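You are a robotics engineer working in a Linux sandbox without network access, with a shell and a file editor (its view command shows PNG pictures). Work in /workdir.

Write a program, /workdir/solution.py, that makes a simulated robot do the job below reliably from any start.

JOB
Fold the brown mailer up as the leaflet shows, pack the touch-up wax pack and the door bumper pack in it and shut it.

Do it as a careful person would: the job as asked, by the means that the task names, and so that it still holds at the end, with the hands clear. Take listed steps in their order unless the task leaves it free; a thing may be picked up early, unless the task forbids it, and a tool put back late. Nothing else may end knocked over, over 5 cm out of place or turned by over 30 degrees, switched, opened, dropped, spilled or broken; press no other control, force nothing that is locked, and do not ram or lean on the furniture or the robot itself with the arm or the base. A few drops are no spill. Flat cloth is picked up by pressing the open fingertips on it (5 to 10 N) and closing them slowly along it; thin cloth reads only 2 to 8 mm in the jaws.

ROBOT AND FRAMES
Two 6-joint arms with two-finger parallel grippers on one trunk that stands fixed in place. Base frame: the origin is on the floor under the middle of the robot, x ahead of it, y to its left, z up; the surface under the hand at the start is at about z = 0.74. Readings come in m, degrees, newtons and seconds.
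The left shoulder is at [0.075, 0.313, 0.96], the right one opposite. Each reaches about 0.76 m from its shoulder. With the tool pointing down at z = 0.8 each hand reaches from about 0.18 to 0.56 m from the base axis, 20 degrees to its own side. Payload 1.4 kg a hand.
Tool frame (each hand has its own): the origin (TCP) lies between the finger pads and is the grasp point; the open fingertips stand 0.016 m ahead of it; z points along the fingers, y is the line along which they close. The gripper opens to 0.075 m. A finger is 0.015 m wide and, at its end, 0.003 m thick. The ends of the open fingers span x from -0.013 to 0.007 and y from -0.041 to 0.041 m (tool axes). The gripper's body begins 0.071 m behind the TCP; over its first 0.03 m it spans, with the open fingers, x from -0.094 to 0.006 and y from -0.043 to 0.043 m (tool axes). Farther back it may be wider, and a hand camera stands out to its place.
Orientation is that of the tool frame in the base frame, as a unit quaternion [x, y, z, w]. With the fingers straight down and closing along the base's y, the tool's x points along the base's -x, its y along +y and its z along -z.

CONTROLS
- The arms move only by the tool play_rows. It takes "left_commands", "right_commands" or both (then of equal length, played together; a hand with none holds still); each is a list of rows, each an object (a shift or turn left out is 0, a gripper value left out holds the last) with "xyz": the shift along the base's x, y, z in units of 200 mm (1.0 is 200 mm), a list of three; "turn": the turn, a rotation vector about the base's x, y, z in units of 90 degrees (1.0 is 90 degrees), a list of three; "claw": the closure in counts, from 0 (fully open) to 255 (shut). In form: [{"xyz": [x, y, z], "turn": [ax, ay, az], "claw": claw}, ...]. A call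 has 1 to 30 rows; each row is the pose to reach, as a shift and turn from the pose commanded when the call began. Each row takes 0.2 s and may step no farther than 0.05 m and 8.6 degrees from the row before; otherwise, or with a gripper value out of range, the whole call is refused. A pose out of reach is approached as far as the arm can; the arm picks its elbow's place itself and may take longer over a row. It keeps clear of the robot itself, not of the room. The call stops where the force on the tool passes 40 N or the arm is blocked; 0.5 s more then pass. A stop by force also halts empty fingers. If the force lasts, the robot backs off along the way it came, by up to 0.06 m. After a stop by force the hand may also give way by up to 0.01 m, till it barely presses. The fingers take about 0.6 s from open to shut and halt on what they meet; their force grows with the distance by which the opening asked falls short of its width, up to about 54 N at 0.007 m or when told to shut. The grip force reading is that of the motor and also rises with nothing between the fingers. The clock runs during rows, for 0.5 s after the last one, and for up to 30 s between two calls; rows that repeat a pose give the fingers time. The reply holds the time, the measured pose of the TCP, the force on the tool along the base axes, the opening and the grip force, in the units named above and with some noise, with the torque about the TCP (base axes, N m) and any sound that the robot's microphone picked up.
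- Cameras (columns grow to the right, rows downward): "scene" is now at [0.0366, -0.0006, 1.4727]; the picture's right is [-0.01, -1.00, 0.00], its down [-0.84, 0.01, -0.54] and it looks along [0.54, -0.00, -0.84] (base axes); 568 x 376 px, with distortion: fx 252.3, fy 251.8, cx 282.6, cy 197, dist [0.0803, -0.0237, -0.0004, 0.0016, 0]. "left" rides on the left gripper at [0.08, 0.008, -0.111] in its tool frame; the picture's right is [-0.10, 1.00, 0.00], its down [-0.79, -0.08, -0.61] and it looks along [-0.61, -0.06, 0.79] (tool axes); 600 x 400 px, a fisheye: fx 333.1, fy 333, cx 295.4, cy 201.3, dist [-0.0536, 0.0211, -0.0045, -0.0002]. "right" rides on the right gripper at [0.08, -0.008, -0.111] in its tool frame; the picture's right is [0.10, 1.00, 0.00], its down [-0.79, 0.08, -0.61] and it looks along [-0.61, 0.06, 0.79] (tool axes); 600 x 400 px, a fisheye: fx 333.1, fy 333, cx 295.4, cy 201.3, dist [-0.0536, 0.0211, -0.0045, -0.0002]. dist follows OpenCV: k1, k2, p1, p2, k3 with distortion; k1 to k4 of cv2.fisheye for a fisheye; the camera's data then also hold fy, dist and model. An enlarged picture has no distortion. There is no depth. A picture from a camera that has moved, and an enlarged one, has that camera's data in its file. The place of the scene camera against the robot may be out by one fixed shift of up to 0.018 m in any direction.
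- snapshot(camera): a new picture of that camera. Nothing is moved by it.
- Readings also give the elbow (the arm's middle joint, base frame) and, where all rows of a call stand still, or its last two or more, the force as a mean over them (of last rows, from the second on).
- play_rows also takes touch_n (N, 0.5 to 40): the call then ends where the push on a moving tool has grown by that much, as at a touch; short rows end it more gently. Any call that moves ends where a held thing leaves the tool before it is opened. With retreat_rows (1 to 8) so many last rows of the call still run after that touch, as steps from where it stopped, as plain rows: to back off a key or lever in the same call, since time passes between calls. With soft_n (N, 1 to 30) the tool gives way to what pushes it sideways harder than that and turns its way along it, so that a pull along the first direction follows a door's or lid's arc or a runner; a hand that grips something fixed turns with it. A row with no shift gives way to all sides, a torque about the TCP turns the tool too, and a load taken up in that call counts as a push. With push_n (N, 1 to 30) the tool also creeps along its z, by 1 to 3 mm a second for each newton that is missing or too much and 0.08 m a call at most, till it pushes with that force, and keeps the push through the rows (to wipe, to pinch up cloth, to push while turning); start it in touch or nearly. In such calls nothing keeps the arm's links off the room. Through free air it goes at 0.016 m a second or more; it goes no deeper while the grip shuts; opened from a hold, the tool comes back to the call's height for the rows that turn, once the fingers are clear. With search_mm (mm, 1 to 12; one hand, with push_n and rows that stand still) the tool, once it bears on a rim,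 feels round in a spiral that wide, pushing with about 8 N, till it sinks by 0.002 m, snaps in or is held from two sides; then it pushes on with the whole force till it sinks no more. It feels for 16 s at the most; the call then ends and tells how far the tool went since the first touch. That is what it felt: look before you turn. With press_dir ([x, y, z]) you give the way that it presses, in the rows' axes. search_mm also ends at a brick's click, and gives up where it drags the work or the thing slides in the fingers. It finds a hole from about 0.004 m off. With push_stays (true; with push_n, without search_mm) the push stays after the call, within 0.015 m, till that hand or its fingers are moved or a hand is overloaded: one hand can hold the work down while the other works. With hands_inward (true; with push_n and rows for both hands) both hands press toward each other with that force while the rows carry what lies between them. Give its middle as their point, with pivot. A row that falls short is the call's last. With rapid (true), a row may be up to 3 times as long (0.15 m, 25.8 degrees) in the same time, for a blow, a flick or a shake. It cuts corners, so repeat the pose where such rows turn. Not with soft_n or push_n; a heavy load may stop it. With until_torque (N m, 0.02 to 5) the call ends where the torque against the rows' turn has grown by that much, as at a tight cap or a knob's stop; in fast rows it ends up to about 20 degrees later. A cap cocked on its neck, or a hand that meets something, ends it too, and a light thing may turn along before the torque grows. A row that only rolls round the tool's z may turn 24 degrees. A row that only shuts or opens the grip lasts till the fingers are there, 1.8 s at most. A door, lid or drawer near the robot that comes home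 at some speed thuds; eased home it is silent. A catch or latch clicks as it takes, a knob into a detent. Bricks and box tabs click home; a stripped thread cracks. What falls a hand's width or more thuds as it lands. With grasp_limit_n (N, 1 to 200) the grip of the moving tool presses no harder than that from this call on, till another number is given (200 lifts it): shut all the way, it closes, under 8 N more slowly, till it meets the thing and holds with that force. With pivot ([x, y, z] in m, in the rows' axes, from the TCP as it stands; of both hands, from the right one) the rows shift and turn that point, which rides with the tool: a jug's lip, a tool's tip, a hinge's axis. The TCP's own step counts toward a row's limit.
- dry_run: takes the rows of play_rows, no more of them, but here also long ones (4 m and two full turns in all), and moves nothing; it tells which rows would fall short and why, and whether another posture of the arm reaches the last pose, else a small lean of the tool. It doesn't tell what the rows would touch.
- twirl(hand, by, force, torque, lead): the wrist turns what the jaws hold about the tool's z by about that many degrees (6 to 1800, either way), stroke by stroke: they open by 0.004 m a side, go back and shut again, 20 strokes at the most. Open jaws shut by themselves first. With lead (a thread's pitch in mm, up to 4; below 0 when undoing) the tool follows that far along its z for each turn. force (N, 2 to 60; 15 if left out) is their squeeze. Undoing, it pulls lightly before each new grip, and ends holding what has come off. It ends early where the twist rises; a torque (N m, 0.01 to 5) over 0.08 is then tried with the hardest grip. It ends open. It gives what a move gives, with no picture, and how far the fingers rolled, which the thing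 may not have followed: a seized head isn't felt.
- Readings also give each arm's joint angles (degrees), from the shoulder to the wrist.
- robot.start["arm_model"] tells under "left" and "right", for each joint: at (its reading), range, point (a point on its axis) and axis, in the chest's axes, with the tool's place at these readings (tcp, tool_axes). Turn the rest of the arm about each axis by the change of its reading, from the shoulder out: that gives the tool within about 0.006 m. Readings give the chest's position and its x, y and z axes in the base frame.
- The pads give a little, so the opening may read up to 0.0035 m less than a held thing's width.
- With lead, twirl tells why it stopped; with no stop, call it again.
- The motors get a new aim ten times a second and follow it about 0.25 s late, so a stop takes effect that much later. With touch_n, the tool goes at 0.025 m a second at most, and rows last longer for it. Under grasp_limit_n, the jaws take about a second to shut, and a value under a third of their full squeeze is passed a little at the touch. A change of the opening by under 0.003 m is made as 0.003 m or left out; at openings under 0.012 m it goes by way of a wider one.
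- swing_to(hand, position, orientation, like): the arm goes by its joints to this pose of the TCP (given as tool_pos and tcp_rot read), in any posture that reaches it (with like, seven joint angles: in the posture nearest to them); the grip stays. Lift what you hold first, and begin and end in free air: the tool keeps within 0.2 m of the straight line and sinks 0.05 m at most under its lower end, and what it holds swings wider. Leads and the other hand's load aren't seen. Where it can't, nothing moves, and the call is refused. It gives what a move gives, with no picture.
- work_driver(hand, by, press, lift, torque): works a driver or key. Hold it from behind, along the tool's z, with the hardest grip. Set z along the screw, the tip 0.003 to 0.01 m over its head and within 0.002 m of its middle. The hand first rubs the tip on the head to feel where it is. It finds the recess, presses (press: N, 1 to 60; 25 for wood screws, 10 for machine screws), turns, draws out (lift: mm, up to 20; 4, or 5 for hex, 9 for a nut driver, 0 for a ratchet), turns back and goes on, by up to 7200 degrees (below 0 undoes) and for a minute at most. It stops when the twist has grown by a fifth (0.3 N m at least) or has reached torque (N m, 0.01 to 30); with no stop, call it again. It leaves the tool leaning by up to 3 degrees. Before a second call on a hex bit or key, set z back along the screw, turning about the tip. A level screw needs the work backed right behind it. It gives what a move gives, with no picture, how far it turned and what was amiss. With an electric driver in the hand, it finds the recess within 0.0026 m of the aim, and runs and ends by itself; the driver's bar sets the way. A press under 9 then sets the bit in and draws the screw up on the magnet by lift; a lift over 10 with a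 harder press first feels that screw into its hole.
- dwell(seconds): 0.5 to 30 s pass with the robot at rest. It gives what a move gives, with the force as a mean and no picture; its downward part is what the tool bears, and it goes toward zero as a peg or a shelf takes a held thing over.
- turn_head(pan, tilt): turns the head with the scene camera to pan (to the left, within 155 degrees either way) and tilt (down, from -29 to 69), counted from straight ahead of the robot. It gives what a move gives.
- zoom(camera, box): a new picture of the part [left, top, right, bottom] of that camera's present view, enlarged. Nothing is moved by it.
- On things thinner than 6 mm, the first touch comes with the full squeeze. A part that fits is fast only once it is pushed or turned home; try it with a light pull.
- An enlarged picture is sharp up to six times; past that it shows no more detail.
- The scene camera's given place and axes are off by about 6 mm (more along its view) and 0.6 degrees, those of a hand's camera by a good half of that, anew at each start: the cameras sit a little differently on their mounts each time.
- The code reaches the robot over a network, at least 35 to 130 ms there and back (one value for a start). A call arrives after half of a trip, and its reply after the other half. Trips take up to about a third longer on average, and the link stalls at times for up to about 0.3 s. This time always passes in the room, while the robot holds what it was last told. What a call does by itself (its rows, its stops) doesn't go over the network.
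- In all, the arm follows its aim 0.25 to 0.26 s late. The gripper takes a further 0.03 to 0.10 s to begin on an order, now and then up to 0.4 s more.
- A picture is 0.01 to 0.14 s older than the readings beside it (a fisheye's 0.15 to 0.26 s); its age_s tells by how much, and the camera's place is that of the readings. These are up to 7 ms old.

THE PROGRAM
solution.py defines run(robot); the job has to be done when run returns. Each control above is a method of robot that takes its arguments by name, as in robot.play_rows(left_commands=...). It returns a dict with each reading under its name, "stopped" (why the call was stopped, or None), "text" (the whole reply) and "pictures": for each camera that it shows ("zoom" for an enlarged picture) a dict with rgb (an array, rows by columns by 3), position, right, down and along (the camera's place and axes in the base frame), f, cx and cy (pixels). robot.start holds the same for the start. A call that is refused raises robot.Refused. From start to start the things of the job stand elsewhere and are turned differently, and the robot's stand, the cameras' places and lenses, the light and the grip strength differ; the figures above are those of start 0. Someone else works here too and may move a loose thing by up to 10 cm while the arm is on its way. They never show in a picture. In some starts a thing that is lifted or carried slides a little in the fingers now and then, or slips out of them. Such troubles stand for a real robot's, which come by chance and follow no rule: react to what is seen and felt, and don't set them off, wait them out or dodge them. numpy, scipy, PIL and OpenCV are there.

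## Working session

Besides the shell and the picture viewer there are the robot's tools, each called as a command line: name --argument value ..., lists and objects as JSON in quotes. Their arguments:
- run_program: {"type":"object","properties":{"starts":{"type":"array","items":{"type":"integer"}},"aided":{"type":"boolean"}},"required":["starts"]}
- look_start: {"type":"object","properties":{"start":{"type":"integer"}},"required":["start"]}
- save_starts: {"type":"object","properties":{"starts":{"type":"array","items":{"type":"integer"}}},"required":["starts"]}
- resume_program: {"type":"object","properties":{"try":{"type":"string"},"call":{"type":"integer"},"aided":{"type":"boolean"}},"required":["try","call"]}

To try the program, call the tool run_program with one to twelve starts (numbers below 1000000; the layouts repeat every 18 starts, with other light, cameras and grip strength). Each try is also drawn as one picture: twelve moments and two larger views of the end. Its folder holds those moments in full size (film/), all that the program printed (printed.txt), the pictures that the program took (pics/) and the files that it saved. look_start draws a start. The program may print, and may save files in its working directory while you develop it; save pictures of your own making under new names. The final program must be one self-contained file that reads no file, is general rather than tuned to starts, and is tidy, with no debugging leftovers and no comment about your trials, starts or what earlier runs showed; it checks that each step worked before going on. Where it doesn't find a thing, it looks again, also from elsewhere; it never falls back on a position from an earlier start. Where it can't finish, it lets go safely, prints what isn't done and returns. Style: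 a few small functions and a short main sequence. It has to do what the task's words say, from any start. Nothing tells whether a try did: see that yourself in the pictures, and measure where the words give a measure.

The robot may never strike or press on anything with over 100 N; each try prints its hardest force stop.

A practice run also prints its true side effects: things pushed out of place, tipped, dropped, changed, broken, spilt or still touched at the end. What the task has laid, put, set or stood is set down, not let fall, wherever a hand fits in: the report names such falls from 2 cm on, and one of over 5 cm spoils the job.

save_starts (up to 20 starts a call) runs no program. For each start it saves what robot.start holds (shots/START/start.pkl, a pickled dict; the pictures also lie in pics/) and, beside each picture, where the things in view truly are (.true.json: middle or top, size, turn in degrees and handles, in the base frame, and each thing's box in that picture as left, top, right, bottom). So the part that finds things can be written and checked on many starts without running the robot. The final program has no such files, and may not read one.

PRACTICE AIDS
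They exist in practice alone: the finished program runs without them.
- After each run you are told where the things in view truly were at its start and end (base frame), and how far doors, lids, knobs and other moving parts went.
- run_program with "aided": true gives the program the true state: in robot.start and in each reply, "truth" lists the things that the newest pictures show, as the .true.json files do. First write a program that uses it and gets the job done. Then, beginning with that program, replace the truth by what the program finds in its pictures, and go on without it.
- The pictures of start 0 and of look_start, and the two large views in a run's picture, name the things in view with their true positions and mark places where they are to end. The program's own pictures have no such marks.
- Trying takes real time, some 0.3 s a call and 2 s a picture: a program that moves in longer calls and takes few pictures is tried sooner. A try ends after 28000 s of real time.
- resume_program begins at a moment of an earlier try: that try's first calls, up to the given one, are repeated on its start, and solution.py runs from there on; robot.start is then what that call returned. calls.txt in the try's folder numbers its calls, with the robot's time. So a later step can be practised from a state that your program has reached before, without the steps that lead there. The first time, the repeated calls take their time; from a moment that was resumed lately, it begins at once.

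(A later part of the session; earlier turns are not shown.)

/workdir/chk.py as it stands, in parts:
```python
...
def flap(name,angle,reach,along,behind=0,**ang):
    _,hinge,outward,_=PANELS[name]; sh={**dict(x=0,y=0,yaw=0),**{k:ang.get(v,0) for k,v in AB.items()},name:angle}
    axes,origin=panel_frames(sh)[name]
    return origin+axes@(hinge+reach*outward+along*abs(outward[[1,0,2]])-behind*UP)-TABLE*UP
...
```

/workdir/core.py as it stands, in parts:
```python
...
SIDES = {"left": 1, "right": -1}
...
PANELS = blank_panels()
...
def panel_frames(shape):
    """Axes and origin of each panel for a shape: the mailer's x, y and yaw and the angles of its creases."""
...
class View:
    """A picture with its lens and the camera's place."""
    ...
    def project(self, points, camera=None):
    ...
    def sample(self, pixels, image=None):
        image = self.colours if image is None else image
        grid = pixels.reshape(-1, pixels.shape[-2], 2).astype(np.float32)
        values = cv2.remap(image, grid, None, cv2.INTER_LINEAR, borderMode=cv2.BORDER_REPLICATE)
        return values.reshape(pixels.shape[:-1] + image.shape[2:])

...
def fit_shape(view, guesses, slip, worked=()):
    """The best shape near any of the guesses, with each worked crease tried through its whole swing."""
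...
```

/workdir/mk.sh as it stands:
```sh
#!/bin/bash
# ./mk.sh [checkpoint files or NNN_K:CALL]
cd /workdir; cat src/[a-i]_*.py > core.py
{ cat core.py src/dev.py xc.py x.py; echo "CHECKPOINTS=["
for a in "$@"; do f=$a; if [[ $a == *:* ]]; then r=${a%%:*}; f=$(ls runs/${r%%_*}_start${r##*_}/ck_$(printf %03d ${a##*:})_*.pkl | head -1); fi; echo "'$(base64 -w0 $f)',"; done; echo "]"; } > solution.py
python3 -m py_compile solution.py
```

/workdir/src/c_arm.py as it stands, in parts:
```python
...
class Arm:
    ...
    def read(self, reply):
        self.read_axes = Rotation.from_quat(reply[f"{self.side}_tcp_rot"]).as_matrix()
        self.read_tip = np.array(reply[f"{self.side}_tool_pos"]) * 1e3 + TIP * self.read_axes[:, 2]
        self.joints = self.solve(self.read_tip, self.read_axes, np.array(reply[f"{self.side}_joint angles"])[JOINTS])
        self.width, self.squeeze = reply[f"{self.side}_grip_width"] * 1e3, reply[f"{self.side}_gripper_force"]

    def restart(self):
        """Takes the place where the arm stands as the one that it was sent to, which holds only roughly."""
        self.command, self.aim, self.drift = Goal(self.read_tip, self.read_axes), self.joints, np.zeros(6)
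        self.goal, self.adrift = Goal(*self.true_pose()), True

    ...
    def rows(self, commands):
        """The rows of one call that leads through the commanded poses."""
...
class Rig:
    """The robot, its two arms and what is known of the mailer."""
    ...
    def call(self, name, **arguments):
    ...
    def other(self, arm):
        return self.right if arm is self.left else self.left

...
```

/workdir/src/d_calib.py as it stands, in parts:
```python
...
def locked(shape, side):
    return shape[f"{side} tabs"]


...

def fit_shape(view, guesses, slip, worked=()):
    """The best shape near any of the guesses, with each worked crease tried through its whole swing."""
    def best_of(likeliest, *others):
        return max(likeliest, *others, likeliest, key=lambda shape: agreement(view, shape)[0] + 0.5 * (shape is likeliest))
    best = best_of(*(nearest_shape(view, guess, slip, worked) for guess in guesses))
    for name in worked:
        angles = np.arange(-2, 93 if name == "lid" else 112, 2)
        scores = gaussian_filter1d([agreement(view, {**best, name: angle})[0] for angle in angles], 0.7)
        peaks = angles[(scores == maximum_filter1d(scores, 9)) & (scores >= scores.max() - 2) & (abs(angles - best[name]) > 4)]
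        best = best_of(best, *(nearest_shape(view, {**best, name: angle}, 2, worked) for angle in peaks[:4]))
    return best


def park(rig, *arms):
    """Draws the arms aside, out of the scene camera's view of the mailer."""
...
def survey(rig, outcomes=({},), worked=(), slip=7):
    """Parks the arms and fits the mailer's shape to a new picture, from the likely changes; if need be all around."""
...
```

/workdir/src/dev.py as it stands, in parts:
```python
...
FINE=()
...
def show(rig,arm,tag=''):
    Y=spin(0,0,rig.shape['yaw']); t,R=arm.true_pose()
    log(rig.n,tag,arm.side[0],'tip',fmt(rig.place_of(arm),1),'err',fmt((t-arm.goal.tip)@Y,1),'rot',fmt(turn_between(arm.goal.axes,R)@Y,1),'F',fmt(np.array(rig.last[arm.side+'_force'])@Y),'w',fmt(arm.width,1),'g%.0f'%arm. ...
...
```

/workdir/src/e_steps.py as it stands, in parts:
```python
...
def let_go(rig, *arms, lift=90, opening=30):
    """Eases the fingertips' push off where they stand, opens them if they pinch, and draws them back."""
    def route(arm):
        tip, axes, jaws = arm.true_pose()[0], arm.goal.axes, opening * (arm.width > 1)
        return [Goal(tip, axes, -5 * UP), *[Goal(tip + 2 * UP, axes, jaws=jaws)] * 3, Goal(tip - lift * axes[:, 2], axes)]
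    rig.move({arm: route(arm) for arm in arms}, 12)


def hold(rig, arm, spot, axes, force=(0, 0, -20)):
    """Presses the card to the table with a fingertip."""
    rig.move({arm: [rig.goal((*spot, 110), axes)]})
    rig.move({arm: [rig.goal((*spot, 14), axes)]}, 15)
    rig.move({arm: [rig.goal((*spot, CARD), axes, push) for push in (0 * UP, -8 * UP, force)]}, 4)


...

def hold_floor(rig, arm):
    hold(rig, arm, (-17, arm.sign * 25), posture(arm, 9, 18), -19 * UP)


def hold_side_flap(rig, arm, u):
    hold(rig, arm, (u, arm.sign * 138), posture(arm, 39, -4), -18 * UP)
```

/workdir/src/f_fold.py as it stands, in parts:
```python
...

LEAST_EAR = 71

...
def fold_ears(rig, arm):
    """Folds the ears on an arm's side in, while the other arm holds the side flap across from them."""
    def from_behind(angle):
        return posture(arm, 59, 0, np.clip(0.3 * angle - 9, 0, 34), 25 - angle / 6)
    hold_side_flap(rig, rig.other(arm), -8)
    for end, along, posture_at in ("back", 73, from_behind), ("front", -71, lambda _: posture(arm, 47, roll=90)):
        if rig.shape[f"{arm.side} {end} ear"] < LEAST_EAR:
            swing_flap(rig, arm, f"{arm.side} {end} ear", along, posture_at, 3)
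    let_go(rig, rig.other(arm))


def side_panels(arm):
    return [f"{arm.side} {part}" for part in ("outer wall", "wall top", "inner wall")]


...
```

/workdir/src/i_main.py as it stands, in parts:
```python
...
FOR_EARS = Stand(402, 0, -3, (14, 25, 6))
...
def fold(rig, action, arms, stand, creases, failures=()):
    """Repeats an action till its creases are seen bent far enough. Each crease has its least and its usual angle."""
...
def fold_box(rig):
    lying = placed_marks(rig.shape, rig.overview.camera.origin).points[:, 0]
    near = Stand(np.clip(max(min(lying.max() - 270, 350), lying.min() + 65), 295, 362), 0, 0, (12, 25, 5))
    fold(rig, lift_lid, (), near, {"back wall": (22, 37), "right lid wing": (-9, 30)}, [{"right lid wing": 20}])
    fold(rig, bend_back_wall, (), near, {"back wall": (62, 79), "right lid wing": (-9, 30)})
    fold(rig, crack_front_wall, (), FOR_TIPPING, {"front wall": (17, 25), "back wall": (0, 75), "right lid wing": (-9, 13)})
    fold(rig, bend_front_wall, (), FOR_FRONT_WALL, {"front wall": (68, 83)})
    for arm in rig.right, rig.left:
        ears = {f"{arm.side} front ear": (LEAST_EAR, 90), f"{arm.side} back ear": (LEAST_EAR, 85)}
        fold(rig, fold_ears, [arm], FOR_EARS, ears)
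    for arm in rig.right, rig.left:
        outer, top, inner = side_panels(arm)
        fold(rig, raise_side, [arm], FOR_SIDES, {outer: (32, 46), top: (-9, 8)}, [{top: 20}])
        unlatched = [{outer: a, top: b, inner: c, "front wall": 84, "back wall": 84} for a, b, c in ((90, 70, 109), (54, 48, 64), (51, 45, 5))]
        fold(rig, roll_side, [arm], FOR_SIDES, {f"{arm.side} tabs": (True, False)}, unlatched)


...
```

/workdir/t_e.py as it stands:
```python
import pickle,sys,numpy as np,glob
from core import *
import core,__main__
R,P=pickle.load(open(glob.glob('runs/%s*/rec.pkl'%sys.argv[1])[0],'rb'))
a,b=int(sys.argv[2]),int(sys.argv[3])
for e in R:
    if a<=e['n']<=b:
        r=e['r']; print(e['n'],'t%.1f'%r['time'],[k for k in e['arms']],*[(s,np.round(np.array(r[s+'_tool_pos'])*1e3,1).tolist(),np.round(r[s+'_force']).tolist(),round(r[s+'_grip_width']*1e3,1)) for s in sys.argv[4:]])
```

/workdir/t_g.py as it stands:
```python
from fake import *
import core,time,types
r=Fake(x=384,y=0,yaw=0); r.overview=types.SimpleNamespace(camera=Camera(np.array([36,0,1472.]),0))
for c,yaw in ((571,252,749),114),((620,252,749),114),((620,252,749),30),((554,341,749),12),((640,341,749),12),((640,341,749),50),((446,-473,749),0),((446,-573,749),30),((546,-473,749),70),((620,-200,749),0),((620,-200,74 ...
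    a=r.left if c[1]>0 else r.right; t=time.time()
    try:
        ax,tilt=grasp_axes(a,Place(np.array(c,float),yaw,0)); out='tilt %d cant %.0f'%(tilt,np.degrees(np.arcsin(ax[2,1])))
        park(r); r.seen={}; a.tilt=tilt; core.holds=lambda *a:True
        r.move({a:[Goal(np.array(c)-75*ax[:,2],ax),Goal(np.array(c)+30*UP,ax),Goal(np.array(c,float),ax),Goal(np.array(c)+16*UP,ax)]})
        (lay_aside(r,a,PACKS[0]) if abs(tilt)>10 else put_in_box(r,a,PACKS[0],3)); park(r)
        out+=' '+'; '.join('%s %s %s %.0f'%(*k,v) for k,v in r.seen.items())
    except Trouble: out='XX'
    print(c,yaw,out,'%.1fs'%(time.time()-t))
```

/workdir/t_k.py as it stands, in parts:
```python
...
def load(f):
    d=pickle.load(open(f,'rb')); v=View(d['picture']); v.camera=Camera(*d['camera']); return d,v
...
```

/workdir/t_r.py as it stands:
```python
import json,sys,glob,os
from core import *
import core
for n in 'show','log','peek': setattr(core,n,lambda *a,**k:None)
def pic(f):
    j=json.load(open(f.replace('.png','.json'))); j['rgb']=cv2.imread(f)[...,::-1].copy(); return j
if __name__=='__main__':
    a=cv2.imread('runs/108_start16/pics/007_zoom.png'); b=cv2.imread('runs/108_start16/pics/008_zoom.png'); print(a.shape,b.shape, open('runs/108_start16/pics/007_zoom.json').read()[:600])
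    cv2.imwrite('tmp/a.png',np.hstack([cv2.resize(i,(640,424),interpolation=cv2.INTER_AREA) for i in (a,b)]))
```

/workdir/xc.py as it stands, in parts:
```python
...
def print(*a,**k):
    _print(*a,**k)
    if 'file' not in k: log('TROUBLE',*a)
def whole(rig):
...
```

View /workdir/tmp/a.png

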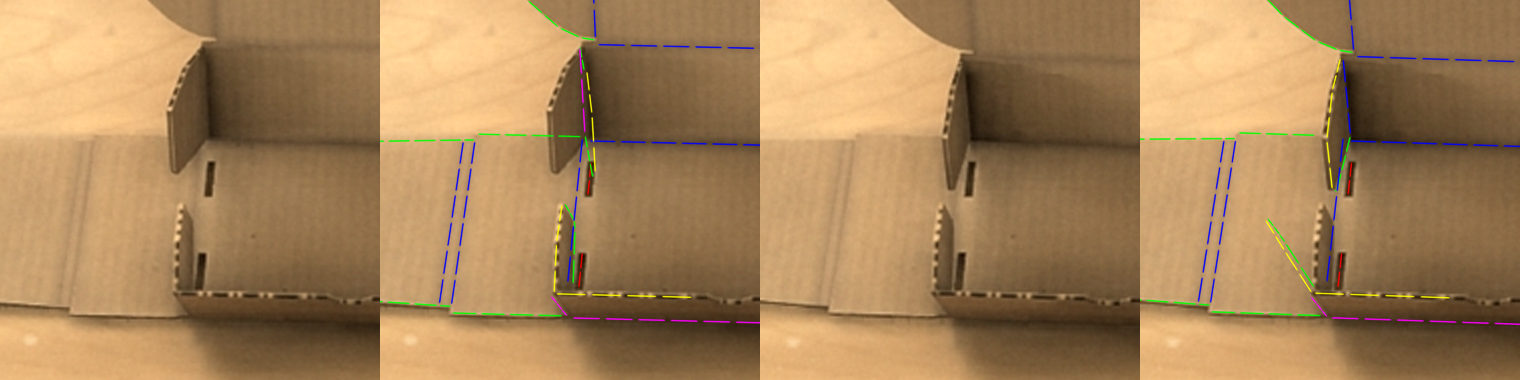

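```bash
cd /workdir; cat > t_l.py <<'E'
from t_k import *
def ripple_curve(view, shape, name, angles):
    a, b, c = PANELS[name].outline[[5, 4, 3]]
    edge = np.vstack([np.linspace(a, b, 28)[8:], np.linspace(b, c, 28)[1:]])
    out = []
    for angle in angles:
        axes, origin = panel_frames({**shape, name: angle})[name]
        pts = origin + np.c_[edge, 0 * edge[:, 0]] @ axes.T
        line = view.sample(view.project(pts)[None] + np.arange(-2, 3)[:, None, None] * np.array([1, 0.3]))[..., 0]
        band = gaussian_filter1d(line, 0.8, axis=1) - gaussian_filter1d(line, 2.5, axis=1)
        out.append(np.percentile(abs(band), 50, axis=1).max())
    return np.array(out)
if __name__=='__main__':
    angles=np.arange(-2,112,2); rows=[]
    fs=[f for f in sorted(glob.glob('runs/1[01][0-9]_start*/sv_*.pkl'))]
    for f in fs:
        d=pickle.load(open(f,'rb')); s=d['shape']
        if s.get('front wall',0)<60 or s.get('left tabs') or s.get('right tabs') or s['right outer wall']>10: continue
        d,v=load(f)
        for n in PANELS:
            if ' ear' in n and (n in d['worked'] or n in d['truth']):
                c=gaussian_filter1d(ripple_curve(v,s,n,angles),0.8); k=c.argmax(); rest=c[abs(angles-angles[k])>12].max()
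                rows.append((f[5:],n,d['truth'].get(n),s[n],angles[k],c[k],rest))
    print(len(rows))
    ref=np.array([r[3] if r[2] is None else r[2] for r in rows]); got=np.array([r[4] for r in rows]); ratio=np.array([r[5]/r[6] for r in rows])
    print('err pct',np.percentile(abs(ref-got),[50,90,95,99]),'ratio',np.percentile(ratio,[1,5,25,50]).round(2))
    for r,e in zip(rows,abs(ref-got)):
        if e>8: print(r[0],r[1],r[2],'%.0f'%r[3],r[4],'%.3f %.3f'%r[5:])
    d,v0=load('runs/110_start22/sv_242.pkl'); v=View(pic('runs/109_start22/pics/286_zoom.png')); v.camera=v0.camera
    s=fit_shape(v,[{**d['before'],**o} for o in d['outcomes']],7,d['worked'])
    for n in d['worked']: print(n,(ripple_curve(v,s,n,range(40,112,4))*1000).round())
E
python3 t_l.py | head -50
```

```text
369
err pct [0.9 1.7 3.4 5.1] ratio [1.9 2.4 4.  6. ]
left front ear [ 3.  4.  3.  6.  5.  4.  4.  3.  3.  5.  8. 47. 82. 59. 30. 16. 14.  8.]
left back ear [ 2.  2.  2.  2.  3.  5.  5. 11. 43. 50. 33. 13.  7.  4.  4.  5.  6.  4.]
```

```bash
cd /workdir; cat > t_n.py <<'E'
from t_l import *
import collections
angles=np.arange(-2,112,2); G=collections.defaultdict(list)
for f in sorted(glob.glob('runs/10[5-9]_start*/sv_*.pkl')+glob.glob('runs/11*_start*/sv_*.pkl')):
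    d=pickle.load(open(f,'rb')); s=d['shape']
    if s.get('front wall',0)<60 or s.get('left tabs'): continue
    d,v=load(f)
    for n in PANELS:
        if ' ear' in n and s[n]>30 and not s[n.split()[0]+' tabs']:
            side=n.split()[0]; c=gaussian_filter1d(ripple_curve(v,s,n,angles),0.8); k=c.argmax(); ratio=c[k]/c[abs(angles-angles[k])>12].max()
            st='flat' if s[side+' outer wall']<20 else 'half' if s[side+' wall top']+s[side+' inner wall']<40 else 'curled'
            G[n,st,'Rlocked' if s['right tabs'] else ''].append((angles[k],ratio,d['truth'].get(n,np.nan),s[n.split()[1]+' wall']))
for k,r in sorted(G.items()):
    r=np.array(r); e=abs(r[:,0]-r[:,2]); print(k,len(r),'ang',np.percentile(r[:,0],[0,5,50,100]),'ratio',np.percentile(r[:,1],[0,10,50]),'maxerr',np.nanmax(np.r_[0,e]).round(),'wall',np.percentile(r[:,3],[0,10,50]))
E
python3 t_n.py
```

```text
('left back ear', 'curled', 'Rlocked') 6 ang [ 88.   92.5 110.  110. ] ratio [1.4 1.5 2.1] maxerr 23.0 wall [88.  88.2 90.2]
('left back ear', 'flat', '') 45 ang [72. 84. 86. 88.] ratio [3.1 3.9 5.9] maxerr 1.0 wall [69.7 70.  71.2]
('left back ear', 'flat', 'Rlocked') 27 ang [64.  67.8 84.  88. ] ratio [2.2 2.5 3.6] maxerr 1.0 wall [87.7 87.8 88.4]
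('left back ear', 'half', 'Rlocked') 22 ang [64. 84. 86. 88.] ratio [1.1 2.7 3.6] maxerr 1.0 wall [87.9 88.2 88.9]
('left front ear', 'curled', 'Rlocked') 6 ang [ 88.  92. 109. 110.] ratio [1.2 1.3 1.6] maxerr 23.0 wall [88.  89.2 90.6]
('left front ear', 'flat', '') 45 ang [76. 86. 88. 90.] ratio [3.3 4.2 6.7] maxerr 2.0 wall [73.8 74.9 76.4]
('left front ear', 'flat', 'Rlocked') 27 ang [72.  72.6 84.  88. ] ratio [1.9 2.  4.2] maxerr 2.0 wall [86.8 87.3 89.3]
('left front ear', 'half', 'Rlocked') 22 ang [82.  86.1 88.  90. ] ratio [1.2 2.3 4.2] maxerr 1.0 wall [87.2 87.3 88.2]
('right back ear', 'curled', '') 2 ang [110. 110. 110. 110.] ratio [2.2 2.3 2.6] maxerr 20.0 wall [89.1 89.3 90.2]
('right back ear', 'flat', '') 43 ang [82. 82. 86. 90.] ratio [2.1 3.6 5.4] maxerr 2.0 wall [69.7 70.2 71.7]
('right back ear', 'half', '') 21 ang [82. 82. 86. 88.] ratio [2.4 2.9 5.4] maxerr 2.0 wall [69.7 70.  71.1]
('right front ear', 'curled', '') 2 ang [106.  106.2 108.  110. ] ratio [3.4 3.4 3.6] maxerr 20.0 wall [84.2 84.5 85.8]
('right front ear', 'flat', '') 43 ang [84. 86. 88. 92.] ratio [1.7 2.  3.3] maxerr 5.0 wall [73.8 75.2 76.7]
('right front ear', 'half', '') 21 ang [82. 84. 88. 94.] ratio [1.3 1.4 2.4] maxerr 7.0 wall [73.9 74.9 76.4]
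```

```bash
cd /workdir; python3 - <<'E'
def sub(p,a,b):
    s=open(p).read(); assert s.count(a)==1,(p,a,s.count(a)); open(p,'w').write(s.replace(a,b))
p='src/d_calib.py'
sub(p,'''def fit_shape(view, guesses, slip, worked=()):''','''def ear_angle(view, shape, name):
    """The angle at which an ear's top edge runs along the dashes of its cut flutes, if those show."""
    def ripple(angle):
        axes, origin = panel_frames({**shape, name: angle})[name]
        pixels = view.project(origin + edge @ axes[:, :2].T)
        lines = view.sample(pixels + np.arange(-2, 3)[:, None, None] * (1, 0.3))[..., 0]
        return np.median(abs(gaussian_filter1d(lines, 0.8) - gaussian_filter1d(lines, 2.5)), axis=1).max()
    root, corner, end = PANELS[name].outline[[5, 4, 3]]
    edge, angles = np.vstack([np.linspace(root, corner, 28)[8:], np.linspace(corner, end, 28)[1:]]), np.arange(-2, 112, 2)
    ripples = gaussian_filter1d([*map(ripple, angles)], 0.8)
    best = angles[ripples.argmax()]
    return best if ripples.max() > 1.6 * ripples[abs(angles - best) > 12].max() else shape[name]


def bare_ears(shape):
    """The ears that stand upright and aren't covered by a side flap."""
    return [f"{side} {end} ear" for side in SIDES for end in ("front", "back")
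            if shape[f"{end} wall"] > 50 and shape[f"{side} wall top"] + shape[f"{side} inner wall"] < 40]


def fit_shape(view, guesses, slip, worked=()):''')
sub(p,'''    for name in worked:
        angles =''','''    for name in sorted(set(worked) - set(bare_ears(best)), key=worked.index):
        angles =''')
sub(p,'''for angle in peaks[:4]))
    return best
''','''for angle in peaks[:4]))
    return {**best, **{name: ear_angle(view, best, name) for name in bare_ears(best)}}
''')
s=open(p).read().replace('''    for name in sorted(set(worked) - set(bare_ears(best)), key=worked.index):
''','''    for name in [name for name in worked if name not in bare_ears(best)]:
'''); open(p,'w').write(s)
p='src/f_fold.py'
sub(p,'LEAST_EAR = 71','LEAST_EAR = 77')
sub(p,'''    """Folds the ears on an arm's side in, while the other arm holds the side flap across from them."""''','''    """Folds the ears on an arm's side in, while the other arm holds the mailer down."""''')
sub(p,'''    hold_side_flap(rig, rig.other(arm), -8)
    for end''','''    holder = rig.other(arm)
    if locked(rig.shape, holder.side):
        hold_floor(rig, holder, 42)
    else:
        hold_side_flap(rig, holder, -8)
    for end''')
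sub(p,'''along, posture_at, 3)
    let_go(rig, rig.other(arm))''','''along, posture_at, 3)
    let_go(rig, holder)''')
sub('src/e_steps.py','''def hold_floor(rig, arm):
    hold(rig, arm, (-17, arm.sign * 25)''','''def hold_floor(rig, arm, v=25):
    hold(rig, arm, (-17, arm.sign * v)''')
p='src/i_main.py'
sub(p,'''    for arm in rig.right, rig.left:
        ears = {f"{arm.side} front ear": (LEAST_EAR, 90), f"{arm.side} back ear": (LEAST_EAR, 85)}
        fold(rig, fold_ears, [arm], FOR_EARS, ears)
    for arm in rig.right, rig.left:
        outer, top, inner = side_panels(arm)
''','''    ears = {arm: {f"{arm.side} {end} ear": (LEAST_EAR, 87) for end in ("front", "back")} for arm in rig.arms}
    for arm in rig.right, rig.left:
        fold(rig, fold_ears, [arm], FOR_EARS, ears[arm])
    for arm in rig.right, rig.left:
        outer, top, inner = side_panels(arm)
        fold(rig, fold_ears, [arm], FOR_EARS, ears[arm])
''')
E
cat > x.py <<'E'
STOP='stow_pack'; PEEK={}; FINE=('F','B','rt','ri','ro','lt','li','lo')
def experiment(rig):
    for a in rig.arms: a.read(rig.robot.start); a.restart()
    rig.call('dwell',seconds=0.5); park(rig)
    rig.shape.update(x=410,y=0,yaw=-3); survey(rig,slip=12)
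    whole(rig)
E
./mk.sh 110_22:315
```

```text
(no output)
```

resume_program --try "109_start22" --call 386 --aided true

```text
start 22: the program ran to its end; ended at 1116 s after 82 calls; force stops 0; side effects: none; picture: runs/114_start22/film.png
truly, at the start (base frame, m): brown mailer middle [0.346, 0.018, 0.741], turned -85.0 degrees; touch-up wax pack middle [0.447, 0.283, 0.749], turned -163.0 degrees; brown mailer inside top [0.35, 0.018, 0.743], turned -85.0 degrees; door bumper pack middle [0.393, -0.366, 0.749], turned 134.0 degrees; brown mailer right front ear middle [0.27, -0.104, 0.741], turned to -0.0 degrees (shut 90.0, open 0.0); brown mailer right wall top middle [0.36, -0.141, 0.741], turned to 0.0 degrees (shut 90.0, open 0.0); brown mailer right outer wall middle [0.357, -0.106, 0.741], turned to -0.0 degrees (shut 90.0, open 0.0); brown mailer right inner wall middle [0.363, -0.175, 0.741], turned to 0.0 degrees (shut 90.0, open 0.0); brown mailer right back ear middle [0.442, -0.089, 0.741], turned to 0.0 degrees (shut 90.0, open 0.0); brown mailer front wall middle [0.259, 0.011, 0.741], turned to 0.0 degrees (shut 90.0, open 0.0); brown mailer back wall middle [0.434, 0.026, 0.741], turned to -0.0 degrees (shut 90.0, open 0.0); brown mailer right lid wing middle [0.529, -0.072, 0.741], turned to 0.0 degrees (shut 90.0, open 0.0); black bar pull middle [0.481, 0.7, 0.825], turned -95.0 degrees; cabinet hinge carton middle [0.32, 0.78, 0.832], turned 180.0 degrees; brown mailer left front ear middle [0.25, 0.125, 0.741], turned to -0.0 degrees (shut 90.0, open 0.0); brown mailer left inner wall middle [0.33, 0.212, 0.741], turned to 0.0 degrees (shut 90.0, open 0.0)
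truly, at the end (base frame, m): brown mailer middle [0.384, 0.001, 0.741], turned -90.0 degrees; touch-up wax pack middle [0.371, 0.373, 0.749], turned -180.0 degrees; brown mailer inside top [0.388, 0.001, 0.743], turned -90.0 degrees; door bumper pack middle [0.393, -0.366, 0.749], turned 134.0 degrees; brown mailer right lid wing middle [0.438, -0.104, 0.86], turned to 9.0 degrees (shut 90.0, open 0.0); black bar pull middle [0.481, 0.7, 0.825], turned -95.0 degrees; brown mailer left lid wing middle [0.443, 0.106, 0.86], turned to 0.1 degrees (shut 90.0, open 0.0); brown mailer right wall top middle [0.384, -0.089, 0.805], turned to 80.4 degrees (shut 90.0, open 0.0); cabinet hinge carton middle [0.32, 0.78, 0.832], turned 180.0 degrees; brown mailer left wall top middle [0.385, 0.092, 0.805], turned to 90.1 degrees (shut 90.0, open 0.0); brown mailer right outer wall middle [0.384, -0.092, 0.773], turned to 89.6 degrees (shut 90.0, open 0.0); brown mailer left front ear middle [0.353, 0.092, 0.772], turned to 89.5 degrees (shut 90.0, open 0.0); brown mailer left outer wall middle [0.385, 0.095, 0.773], turned to 89.6 degrees (shut 90.0, open 0.0); brown mailer right inner wall middle [0.384, -0.085, 0.775], turned to 98.9 degrees (shut 90.0, open 0.0); brown mailer left inner wall middle [0.385, 0.088, 0.774], turned to 89.3 degrees (shut 90.0, open 0.0); brown mailer right back ear middle [0.416, -0.089, 0.772], turned to 89.5 degrees (shut 90.0, open 0.0)
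truly, parts that move: brown mailer right front ear turns from 90 (shut) to 0 (open) degrees: -0 at the start, -0 to -0 on the way, -0 at the end; brown mailer right wall top turns from 90 (shut) to 0 (open) degrees: 0 at the start, 0 to 80.5 on the way, 80.4 at the end; brown mailer right outer wall turns from 90 (shut) to 0 (open) degrees: -0 at the start, -0 to 89.6 on the way, 89.6 at the end; brown mailer right inner wall turns from 90 (shut) to 0 (open) degrees: 0 at the start, 0 to 98.9 on the way, 98.9 at the end; brown mailer right back ear turns from 90 (shut) to 0 (open) degrees: 0 at the start, 0 to 89.5 on the way, 89.5 at the end; brown mailer front wall turns from 90 (shut) to 0 (open) degrees: 0 at the start, 0 to 90.6 on the way, 89.8 at the end; brown mailer back wall turns from 90 (shut) to 0 (open) degrees: -0 at the start, -0 to 89.3 on the way, 89.3 at the end; brown mailer right lid wing turns from 90 (shut) to 0 (open) degrees: 0 at the start, 0 to 9 on the way, 9 at the end
```

```bash
cd /workdir; grep -E "SV|==" runs/114_start22/log.txt | cut -c1-160; for r in 108_start2 108_start11 108_start7; do echo "#### $r"; awk '/== .*roll_side_r/{c++} c==1' runs/$r/log.txt | sed -n '1,/ SV /p' | grep -vE "^[0-9]+ f[0-9]" | sed -E 's/ (lfe|lbe|rw|lo|lt|li|L)=[-0-9.]+//g; s/ rot [-0-9. ]+ F/ F/' | cut -c1-175 | head -24; done
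```

```text
321 SV 418 1 -3 d(+3 +0 +0.4) F=90. B=88. lfe=86. rfe=87 lbe=64 rbe=86/90 ro=90. rt=80. ri=100. L=-1. rw=10. ag 0.15
== 321_carry_box
328 SV 408 -2 -3 d(+2 +1 +0.2) F=90. B=88. lfe=86. rfe=87 lbe=64 rbe=86/90 ro=90. rt=80. ri=100. rw=10. ag 0.14
== 328_fold_ears_l
347 SV 408 -2 -3 d(+3 +1 +0.2) F=90. B=88. lfe=86. rfe=87 lbe=88 rbe=86/90 ro=90. rt=80. ri=100. rw=10. ag 0.15
== 347_raise_side_l
371 SV 408 -2 -3 d(+3 +0 +0.4) F=90. B=89. lfe=88. rfe=87 lbe=86 rbe=86/90 lo=44. lt=15/10 li=0/5 ro=90. rt=80. ri=100. L=-1. rw=10. ag 0.16
== 371_roll_side_l
390 SV 421 -8 -2 d(+3 -0 +0.7) F=89. B=88. lfe=88. rfe=87 lbe=86 rbe=86/90 lo=90. lt=80/90 li=100/89 ro=90. rt=80. ri=100. L=1. rw=12. ag 0.15
== 390_carry_box
397 SV 391 -1 -0 d(+4 -0 +0.2) F=89. B=89. lfe=88. rfe=87 lbe=86 rbe=86/90 lo=90. lt=80/90 li=100/89 ro=90. rt=80. ri=100. rw=12. ag 0.15
#### 108_start2
== 266_roll_side_r
277 level TRUE 418 -14 -2  F=77.5 B=70.9 rfe=109 rbe=105 ro=93.9 rt=50.8 ri=22.2
280 on ears l tip 2.1 78.1 65.6 err -0.6 1.4 0.6 F 1 -1 18 w 74.6
281 on ears TRUE 418 -14 -3  F=77.3 B=71.1 rfe=105 rbe=104 ro=93.3 rt=53.3 ri=21.3
282 drawn l tip 1.2 79.0 56.0 err -1.5 2.4 1.5 F -4 1 19 w 30.4
283  TRUE 418 -14 -3  F=86.0 B=91.1 rfe=90 rbe=90 ro=90.2 rt=58.1 ri=20.9
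284 eased l tip 1.1 78.3 57.2 err -1.6 1.7 2.2 F -3 0 18 w 33.3
285  TRUE 418 -14 -3  F=84.3 B=90.0 rfe=90 rbe=90 ro=90.4 rt=58.2 ri=20.5
286 rolled r tip 18.9 -76.5 38.5 err -0.1 2.8 -0.6 F -2 -2 3 w 35.6
287  TRUE 418 -14 -3  F=84.3 B=89.8 rfe=90 rbe=90 ro=90.2 rt=93.0 ri=47.5
289 play_rows stopped in row 22 (right hand): the force on the tool passed its limit at 40 N (the readings are from after the stop); the commanded pose is now the measured one
292 unrolled TRUE 420 -19 -1  F=84.2 B=89.7 rfe=90 rbe=90 ro=89.6 rt=69.9 ri=106.0
298 SV 414 -6 0 d(+1 +1 -0.4) F=84. B=91./75 rfe=87./73 rbe=84/90 ro=90. rt=69. ri=108. ag 0.18
#### 108_start11
== 272_roll_side_r
283 level TRUE 421 13 -1  F=73.1 B=69.4 rfe=120 rbe=116 ro=97.3 rt=54.5 ri=15.9
286 on ears l tip 1.9 77.3 66.8 err -0.8 0.1 1.8 F -4 -0 20 w 74.7
287 on ears TRUE 421 13 -1  F=72.5 B=68.8 rfe=115 rbe=115 ro=96.5 rt=57.8 ri=14.7
288 drawn l tip 1.9 78.0 57.2 err -0.8 0.9 2.7 F -2 1 18 w 29.8
289  TRUE 421 13 -1  F=90.6 B=90.6 rfe=90 rbe=90 ro=90.4 rt=67.2 ri=14.6
290 eased l tip 1.3 77.5 58.4 err -1.4 0.4 3.4 F -0 1 17 w 33.8
291  TRUE 421 13 -1  F=88.3 B=88.4 rfe=90 rbe=90 ro=90.4 rt=67.5 ri=14.5
292 rolled r tip 18.5 -77.0 39.5 err -0.5 2.4 0.4 F -2 -3 3 w 37.2
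293  TRUE 421 13 -1  F=88.3 B=88.4 rfe=90 rbe=90 ro=90.4 rt=99.4 ri=39.4
295 play_rows stopped in row 23 (right hand): the force on the tool passed its limit at 41 N (the readings are from after the stop); the commanded pose is now the measured one
298 unrolled TRUE 424 9 1  F=87.1 B=86.9 rfe=90 rbe=90 ro=89.9 rt=69.5 ri=109.1
304 SV 412 -5 -2 d(-1 +0 -0.8) F=87. B=89./84 rfe=88. rbe=89. ro=90. rt=70. ri=109. ag 0.22
#### 108_start7
== 264_roll_side_r
275 level TRUE 408 -2 -1  F=77.0 B=71.7 rfe=109 rbe=107 ro=94.0 rt=54.1 ri=20.1
278 on ears l tip 2.8 78.1 66.2 err 0.1 0.8 1.2 F -1 0 17 w 74.9
279 on ears TRUE 408 -2 -1  F=77.3 B=71.5 rfe=105 rbe=106 ro=93.2 rt=57.4 ri=19.5
280 drawn l tip 3.2 78.4 56.9 err 0.5 1.1 2.4 F -5 1 19 w 30.8
281  TRUE 408 -2 -1  F=85.4 B=91.2 rfe=90 rbe=90 ro=90.1 rt=64.3 ri=18.9
282 eased l tip 2.9 77.7 58.1 err 0.2 0.4 3.1 F -3 2 17 w 33.8
283  TRUE 408 -2 -1  F=83.7 B=89.5 rfe=90 rbe=90 ro=90.4 rt=64.4 ri=18.6
284 rolled r tip 18.4 -76.8 40.1 err -0.6 2.6 1.0 F -2 -3 3 w 36.1
285  TRUE 408 -2 -1  F=84.2 B=89.6 rfe=90 rbe=90 ro=90.2 rt=90.9 ri=48.3
287 down r tip 28.0 -89.0 23.8 err 2.0 0.5 3.8 F -1 -1 15 w 12.9
288  TRUE 409 -2 0  F=83.7 B=89.7 rfe=90 rbe=90 ro=90.0 rt=69.9 ri=105.1
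289 (10, 14, -4) g5 r tip 28.2 -88.9 24.2 err 2.2 -2.5 0.4 F 3 2 6 w 12.9
290  TRUE 409 -2 0  F=83.7 B=89.7 rfe=90 rbe=90 ro=89.6 rt=70.4 ri=104.6
291 (10, 0, -4) g60 r tip 27.7 -90.5 23.8 err 1.7 -4.1 -0.1 F 2 4 5 w 8.7
292  TRUE 409 -2 -1  F=84.2 B=88.6 rfe=90 rbe=90 ro=89.7 rt=75.9 ri=104.4
293 play_rows None ['heard: click, click']
293 (17, 0, 9) g60 r tip 25.3 -91.0 22.0 err -0.7 5.4 -1.8 F -7 -12 20 w 9.5
294  TRUE 409 -2 -1  F=84.2 B=88.9 rfe=90 rbe=90 ro=90.4 rt=80.4 ri=100.0
299 SV 417 -2 -1 d(-0 -0 +0.1) F=88. B=90./86 rfe=87. rbe=84/90 ro=90. rt=80. ri=100. ag 0.24
```

```bash
cd /workdir; python3 t_e.py 108_start2 286 290 right | cut -c1-200;python3 t_e.py 108_start11 292 296 right | cut -c1-200; python3 t_e.py 108_start7 284 288 right | cut -c1-200; grep -h "passed its limit" runs/10[5-9]*/log.txt runs/11*/log.txt | cut -c1-110 | head -12
```

```text
286 t621.9 ['right'] ('right', [425.3, -91.8, 784.3], [-2.0, -2.0, 3.0], 35.6)
288 t624.3 ['right'] ('right', [425.7, -96.7, 785.4], [-4.0, -5.0, 4.0], 30.4)
289 t629.3 ['right'] ('right', [429.7, -104.6, 768.7], [-1.0, 1.0, 2.0], 13.2)
290 t631.1 ['right'] ('right', [415.6, -108.5, 770.1], [-1.0, -2.0, -1.0], 30.4)
292 t648.5 ['right'] ('right', [419.9, -48.2, 801.5], [-2.0, -3.0, 3.0], 37.2)
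294 t650.5 ['right'] ('right', [420.4, -53.2, 798.2], [-4.0, -6.0, 4.0], 31.4)
295 t655.7 ['right'] ('right', [427.7, -61.8, 789.5], [1.0, -1.0, -2.0], 12.0)
296 t657.3 ['right'] ('right', [416.3, -64.6, 788.7], [3.0, 2.0, -2.0], 30.2)
284 t616.2 ['right'] ('right', [416.4, -80.8, 784.3], [-2.0, -3.0, 3.0], 36.1)
286 t618.0 ['right'] ('right', [417.0, -86.0, 782.9], [-3.0, -4.0, 3.0], 30.4)
287 t624.6 ['right'] ('right', [425.1, -93.1, 766.9], [-1.0, -1.0, 15.0], 12.9)
341 play_rows stopped in row 2 (left hand): the force on the tool passed its limit at 40 N (the readings are f
357 play_rows stopped in row 20 (left hand): the force on the tool passed its limit at 52 N (the readings are 
295 play_rows stopped in row 23 (right hand): the force on the tool passed its limit at 41 N (the readings are
332 play_rows stopped in row 3 (left hand): the force on the tool passed its limit at 40 N (the readings are f
289 play_rows stopped in row 22 (right hand): the force on the tool passed its limit at 40 N (the readings are
```

```bash
cd /workdir; cat > x.py <<'E'
STOP='none'; PEEK={}; FINE=('F','B','rt','ri','ro','lt','li','lo')
experiment=whole
E
./mk.sh
python3 t_g.py 2>&1 | cut -c1-150
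```

```text
(571, 252, 749) 114 tilt -15 cant 0  0.1s
(620, 252, 749) 114 tilt 20 cant -0 lay_aside:1288/carry_pack:1272 l j3 -6; lay_aside:1288/carry_pack:1272 l j4 -1 0.3s
(620, 252, 749) 30 tilt -25 cant -0  0.2s
(554, 341, 749) 12 tilt -10 cant -0  0.2s
(640, 341, 749) 12 tilt -30 cant -0  0.3s
(640, 341, 749) 50 tilt -35 cant -0  0.3s
(446, -473, 749) 0 tilt 0 cant 0  0.2s
(446, -573, 749) 30 tilt 0 cant -0  0.2s
(546, -473, 749) 70 tilt 0 cant -6  0.2s
(620, -200, 749) 0 tilt -25 cant 0  0.2s
(620, -200, 749) 150 tilt -30 cant 0  0.3s
(620, -420, 749) 150 tilt -25 cant 0  0.2s
```

run_program --starts '[40,43,44,45,46,47,49,51,52,53,54,56]' --aided true

```text
start 40: the program ran to its end; ended at 1044 s after 459 calls; force stops 0; side effects: none; picture: runs/115_start40/film.png
truly, at the start (base frame, m): brown mailer middle [0.346, 0.018, 0.741], turned -85.0 degrees; touch-up wax pack middle [0.447, 0.283, 0.749], turned -163.0 degrees; brown mailer inside top [0.35, 0.018, 0.743], turned -85.0 degrees; door bumper pack middle [0.393, -0.366, 0.749], turned 134.0 degrees; brown mailer right inner wall middle [0.363, -0.175, 0.741], turned to 0.0 degrees (shut 90.0, open 0.0); brown mailer right wall top middle [0.36, -0.141, 0.741], turned to 0.0 degrees (shut 90.0, open 0.0); brown mailer right outer wall middle [0.357, -0.106, 0.741], turned to -0.0 degrees (shut 90.0, open 0.0); brown mailer right front ear middle [0.27, -0.104, 0.741], turned to -0.0 degrees (shut 90.0, open 0.0); brown mailer right back ear middle [0.442, -0.089, 0.741], turned to 0.0 degrees (shut 90.0, open 0.0); brown mailer right lid wing middle [0.529, -0.072, 0.741], turned to 0.0 degrees (shut 90.0, open 0.0); brown mailer front wall middle [0.259, 0.011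, 0.741], turned to 0.0 degrees (shut 90.0, open 0.0); brown mailer back wall middle [0.434, 0.026, 0.741], turned to -0.0 degrees (shut 90.0, open 0.0); brown mailer lid middle [0.52, 0.033, 0.741], turned to -0.0 degrees (shut 90.0, open 0.0); black bar pull middle [0.481, 0.7, 0.825], turned -95.0 degrees; cabinet hinge carton middle [0.32, 0.78, 0.832], turned 180.0 degrees; brown mailer left inner wall middle [0.33, 0.212, 0.741], turned to 0.0 degrees (shut 90.0, open 0.0)
truly, at the end (base frame, m): brown mailer middle [0.357, 0.011, 0.741], turned -77.0 degrees; touch-up wax pack middle [0.363, 0.02, 0.752], turned 103.0 degrees; brown mailer left wall top middle [0.337, 0.099, 0.805], turned to 81.0 degrees (shut 90.0, open 0.0); black bar pull middle [0.481, 0.7, 0.825], turned -95.0 degrees; brown mailer left outer wall middle [0.336, 0.103, 0.773], turned to 89.6 degrees (shut 90.0, open 0.0); brown mailer left inner wall middle [0.338, 0.096, 0.775], turned to 98.2 degrees (shut 90.0, open 0.0); cabinet hinge carton middle [0.32, 0.78, 0.832], turned 180.0 degrees; brown mailer left lid wing middle [0.34, 0.092, 0.779], turned to 89.1 degrees (shut 90.0, open 0.0); brown mailer right wall top middle [0.377, -0.077, 0.804], turned to 92.9 degrees (shut 90.0, open 0.0); brown mailer right outer wall middle [0.377, -0.08, 0.773], turned to 89.6 degrees (shut 90.0, open 0.0); brown mailer right inner wall middle [0.376, -0.073, 0.773], turned to 86.4 degrees (shut 90.0, open 0.0); brown mailer right lid wing middle [0.376, -0.069, 0.779], turned to 89.0 degrees (shut 90.0, open 0.0); brown mailer right back ear middle [0.407, -0.07, 0.771], turned to 89.5 degrees (shut 90.0, open 0.0)
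truly, parts that move: brown mailer right inner wall turns from 90 (shut) to 0 (open) degrees: 0 at the start, 0 to 86.4 on the way, 86.4 at the end; brown mailer right wall top turns from 90 (shut) to 0 (open) degrees: 0 at the start, -0.1 to 99.5 on the way, 92.9 at the end; brown mailer right outer wall turns from 90 (shut) to 0 (open) degrees: -0 at the start, -1 to 96.2 on the way, 89.6 at the end; brown mailer right front ear turns from 90 (shut) to 0 (open) degrees: -0 at the start, -12.5 to 149.1 on the way, 89.5 at the end; brown mailer right back ear turns from 90 (shut) to 0 (open) degrees: 0 at the start, -7.6 to 144.2 on the way, 89.5 at the end; brown mailer right lid wing turns from 90 (shut) to 0 (open) degrees: 0 at the start, -0.8 to 148.6 on the way, 89 at the end; brown mailer front wall turns from 90 (shut) to 0 (open) degrees: 0 at the start, 0 to 140.9 on the way, 89.4 at the end; brown mailer back wall turns from 90 (shut) to 0 (open) degrees: -0 at the start, -0 to 139.8 on the way, 91 at the end

start 43: the program ran to its end; ended at 1080 s after 475 calls; force stops 0; side effects: none; picture: runs/115_start43/film.png
truly, at the start (base frame, m): brown mailer middle [0.441, 0.05, 0.741], turned -98.0 degrees; touch-up wax pack middle [0.524, 0.394, 0.749], turned 113.0 degrees; brown mailer inside top [0.445, 0.049, 0.743], turned -98.0 degrees; door bumper pack middle [0.547, -0.296, 0.749], turned -129.0 degrees; brown mailer left front ear middle [0.37, 0.175, 0.741], turned to -0.0 degrees (shut 90.0, open 0.0); brown mailer left outer wall middle [0.458, 0.174, 0.741], turned to -0.0 degrees (shut 90.0, open 0.0); brown mailer left wall top middle [0.462, 0.208, 0.741], turned to 0.0 degrees (shut 90.0, open 0.0);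 brown mailer front wall middle [0.354, 0.062, 0.741], turned to 0.0 degrees (shut 90.0, open 0.0); brown mailer left inner wall middle [0.467, 0.242, 0.741], turned to 0.0 degrees (shut 90.0, open 0.0); brown mailer left back ear middle [0.542, 0.152, 0.741], turned to 0.0 degrees (shut 90.0, open 0.0); brown mailer back wall middle [0.528, 0.038, 0.741], turned to -0.0 degrees (shut 90.0, open 0.0); brown mailer right front ear middle [0.339, -0.052, 0.741], turned to -0.0 degrees (shut 90.0, open 0.0); brown mailer right outer wall middle [0.424, -0.074, 0.741], turned to -0.0 degrees (shut 90.0, open 0.0); brown mailer left lid wing middle [0.628, 0.13, 0.741], turned to 0.0 degrees (shut 90.0, open 0.0); brown mailer right wall top middle [0.419, -0.109, 0.741], turned to 0.0 degrees (shut 90.0, open 0.0); brown mailer right back ear middle [0.511, -0.076, 0.741], turned to 0.0 degrees (shut 90.0, open 0.0)
truly, at the end (base frame, m): brown mailer middle [0.353, 0.009, 0.741], turned -78.0 degrees; touch-up wax pack middle [0.358, 0.017, 0.752], turned 102.0 degrees; door bumper pack middle [0.362, 0.002, 0.77], turned -78.0 degrees; brown mailer left wall top middle [0.335, 0.098, 0.805], turned to 89.9 degrees (shut 90.0, open 0.0); brown mailer left outer wall middle [0.334, 0.101, 0.773], turned to 89.6 degrees (shut 90.0, open 0.0); brown mailer left inner wall middle [0.335, 0.094, 0.774], turned to 89.5 degrees (shut 90.0, open 0.0); brown mailer left lid wing middle [0.338, 0.09, 0.779], turned to 90.5 degrees (shut 90.0, open 0.0); brown mailer right wall top middle [0.372, -0.079, 0.805], turned to 86.9 degrees (shut 90.0, open 0.0); brown mailer right front ear middle [0.341, -0.085, 0.772], turned to 89.5 degrees (shut 90.0, open 0.0); brown mailer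 right outer wall middle [0.372, -0.082, 0.773], turned to 89.6 degrees (shut 90.0, open 0.0); brown mailer right inner wall middle [0.371, -0.075, 0.774], turned to 92.4 degrees (shut 90.0, open 0.0); brown mailer right lid wing middle [0.371, -0.071, 0.779], turned to 89.1 degrees (shut 90.0, open 0.0)
truly, parts that move: brown mailer left front ear turns from 90 (shut) to 0 (open) degrees: -0 at the start, -8.8 to 147 on the way, 89.5 at the end; brown mailer left outer wall turns from 90 (shut) to 0 (open) degrees: -0 at the start, -0.1 to 90.4 on the way, 89.6 at the end; brown mailer left wall top turns from 90 (shut) to 0 (open) degrees: 0 at the start, -0.1 to 99.4 on the way, 89.9 at the end; brown mailer front wall turns from 90 (shut) to 0 (open) degrees: 0 at the start, 0 to 139.2 on the way, 89.4 at the end; brown mailer left inner wall turns from 90 (shut) to 0 (open) degrees: 0 at the start, 0 to 109.2 on the way, 89.5 at the end; brown mailer left back ear turns from 90 (shut) to 0 (open) degrees: 0 at the start, -4.3 to 145.1 on the way, 89.5 at the end; brown mailer back wall turns from 90 (shut) to 0 (open) degrees: -0 at the start, -0 to 137.6 on the way, 90.9 at the end; brown mailer right front ear turns from 90 (shut) to 0 (open) degrees: -0 at the start, -8.8 to 148.1 on the way, 89.5 at the end

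start 44: the program ran to its end; ended at 1099 s after 464 calls; force stops 0; side effects: none; picture: runs/115_start44/film.png
truly, at the start (base frame, m): brown mailer middle [0.453, -0.1, 0.741], turned -120.0 degrees; touch-up wax pack middle [0.571, 0.252, 0.749], turned -66.0 degrees; brown mailer inside top [0.457, -0.102, 0.743], turned -120.0 degrees; door bumper pack middle [0.568, -0.398, 0.749], turned -104.0 degrees; brown mailer right inner wall middle [0.357, -0.268, 0.741], turned to 0.0 degrees (shut 90.0, open 0.0); brown mailer right wall top middle [0.374, -0.239, 0.741], turned to 0.0 degrees (shut 90.0, open 0.0); brown mailer right outer wall middle [0.391, -0.208, 0.741], turned to -0.0 degrees (shut 90.0, open 0.0); cabinet hinge carton middle [0.47, 0.78, 0.832], turned 180.0 degrees; brown mailer right back ear middle [0.471, -0.243, 0.741], turned to 0.0 degrees (shut 90.0, open 0.0)
truly, at the end (base frame, m): brown mailer middle [0.363, 0.012, 0.741], turned -76.0 degrees; touch-up wax pack middle [0.368, 0.02, 0.752], turned -76.0 degrees; brown mailer inside top [0.367, 0.013, 0.743], turned -76.0 degrees; brown mailer left wall top middle [0.341, 0.099, 0.805], turned to 79.8 degrees (shut 90.0, open 0.0); brown mailer left outer wall middle [0.34, 0.103, 0.773], turned to 89.6 degrees (shut 90.0, open 0.0); brown mailer left inner wall middle [0.342, 0.096, 0.775], turned to 99.4 degrees (shut 90.0, open 0.0); brown mailer left lid wing middle [0.344, 0.092, 0.779], turned to 89.2 degrees (shut 90.0, open 0.0); brown mailer right wall top middle [0.385, -0.076, 0.805], turned to 80.9 degrees (shut 90.0, open 0.0); brown mailer right outer wall middle [0.386, -0.079, 0.773], turned to 89.6 degrees (shut 90.0, open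 0.0); brown mailer right inner wall middle [0.384, -0.072, 0.775], turned to 98.4 degrees (shut 90.0, open 0.0); brown mailer right lid wing middle [0.384, -0.067, 0.779], turned to 90.3 degrees (shut 90.0, open 0.0); brown mailer right back ear middle [0.415, -0.068, 0.771], turned to 89.5 degrees (shut 90.0, open 0.0); cabinet hinge carton middle [0.47, 0.78, 0.832], turned 180.0 degrees; brown mailer lid middle [0.364, 0.012, 0.802], turned to 91.5 degrees (shut 90.0, open 0.0)
truly, parts that move: brown mailer right inner wall turns from 90 (shut) to 0 (open) degrees: 0 at the start, 0 to 105.1 on the way, 98.4 at the end; brown mailer right wall top turns from 90 (shut) to 0 (open) degrees: 0 at the start, -0.1 to 89.5 on the way, 80.9 at the end; brown mailer right outer wall turns from 90 (shut) to 0 (open) degrees: -0 at the start, -0.2 to 94.4 on the way, 89.6 at the end; brown mailer right back ear turns from 90 (shut) to 0 (open) degrees: 0 at the start, -4.2 to 145.1 on the way, 89.5 at the end; brown mailer right front ear turns from 90 (shut) to 0 (open) degrees: -0 at the start, -14.3 to 145.3 on the way, 89.5 at the end; brown mailer right lid wing turns from 90 (shut) to 0 (open) degrees: 0 at the start, -0.6 to 152.4 on the way, 90.3 at the end; brown mailer back wall turns from 90 (shut) to 0 (open) degrees: -0 at the start, -0 to 137.5 on the way, 90.9 at the end; brown mailer front wall turns from 90 (shut) to 0 (open) degrees: 0 at the start, 0 to 141.8 on the way, 89.4 at the end

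start 45: the program ran to its end; ended at 1111 s after 482 calls; force stops 0; side effects: none; picture: runs/115_start45/film.png
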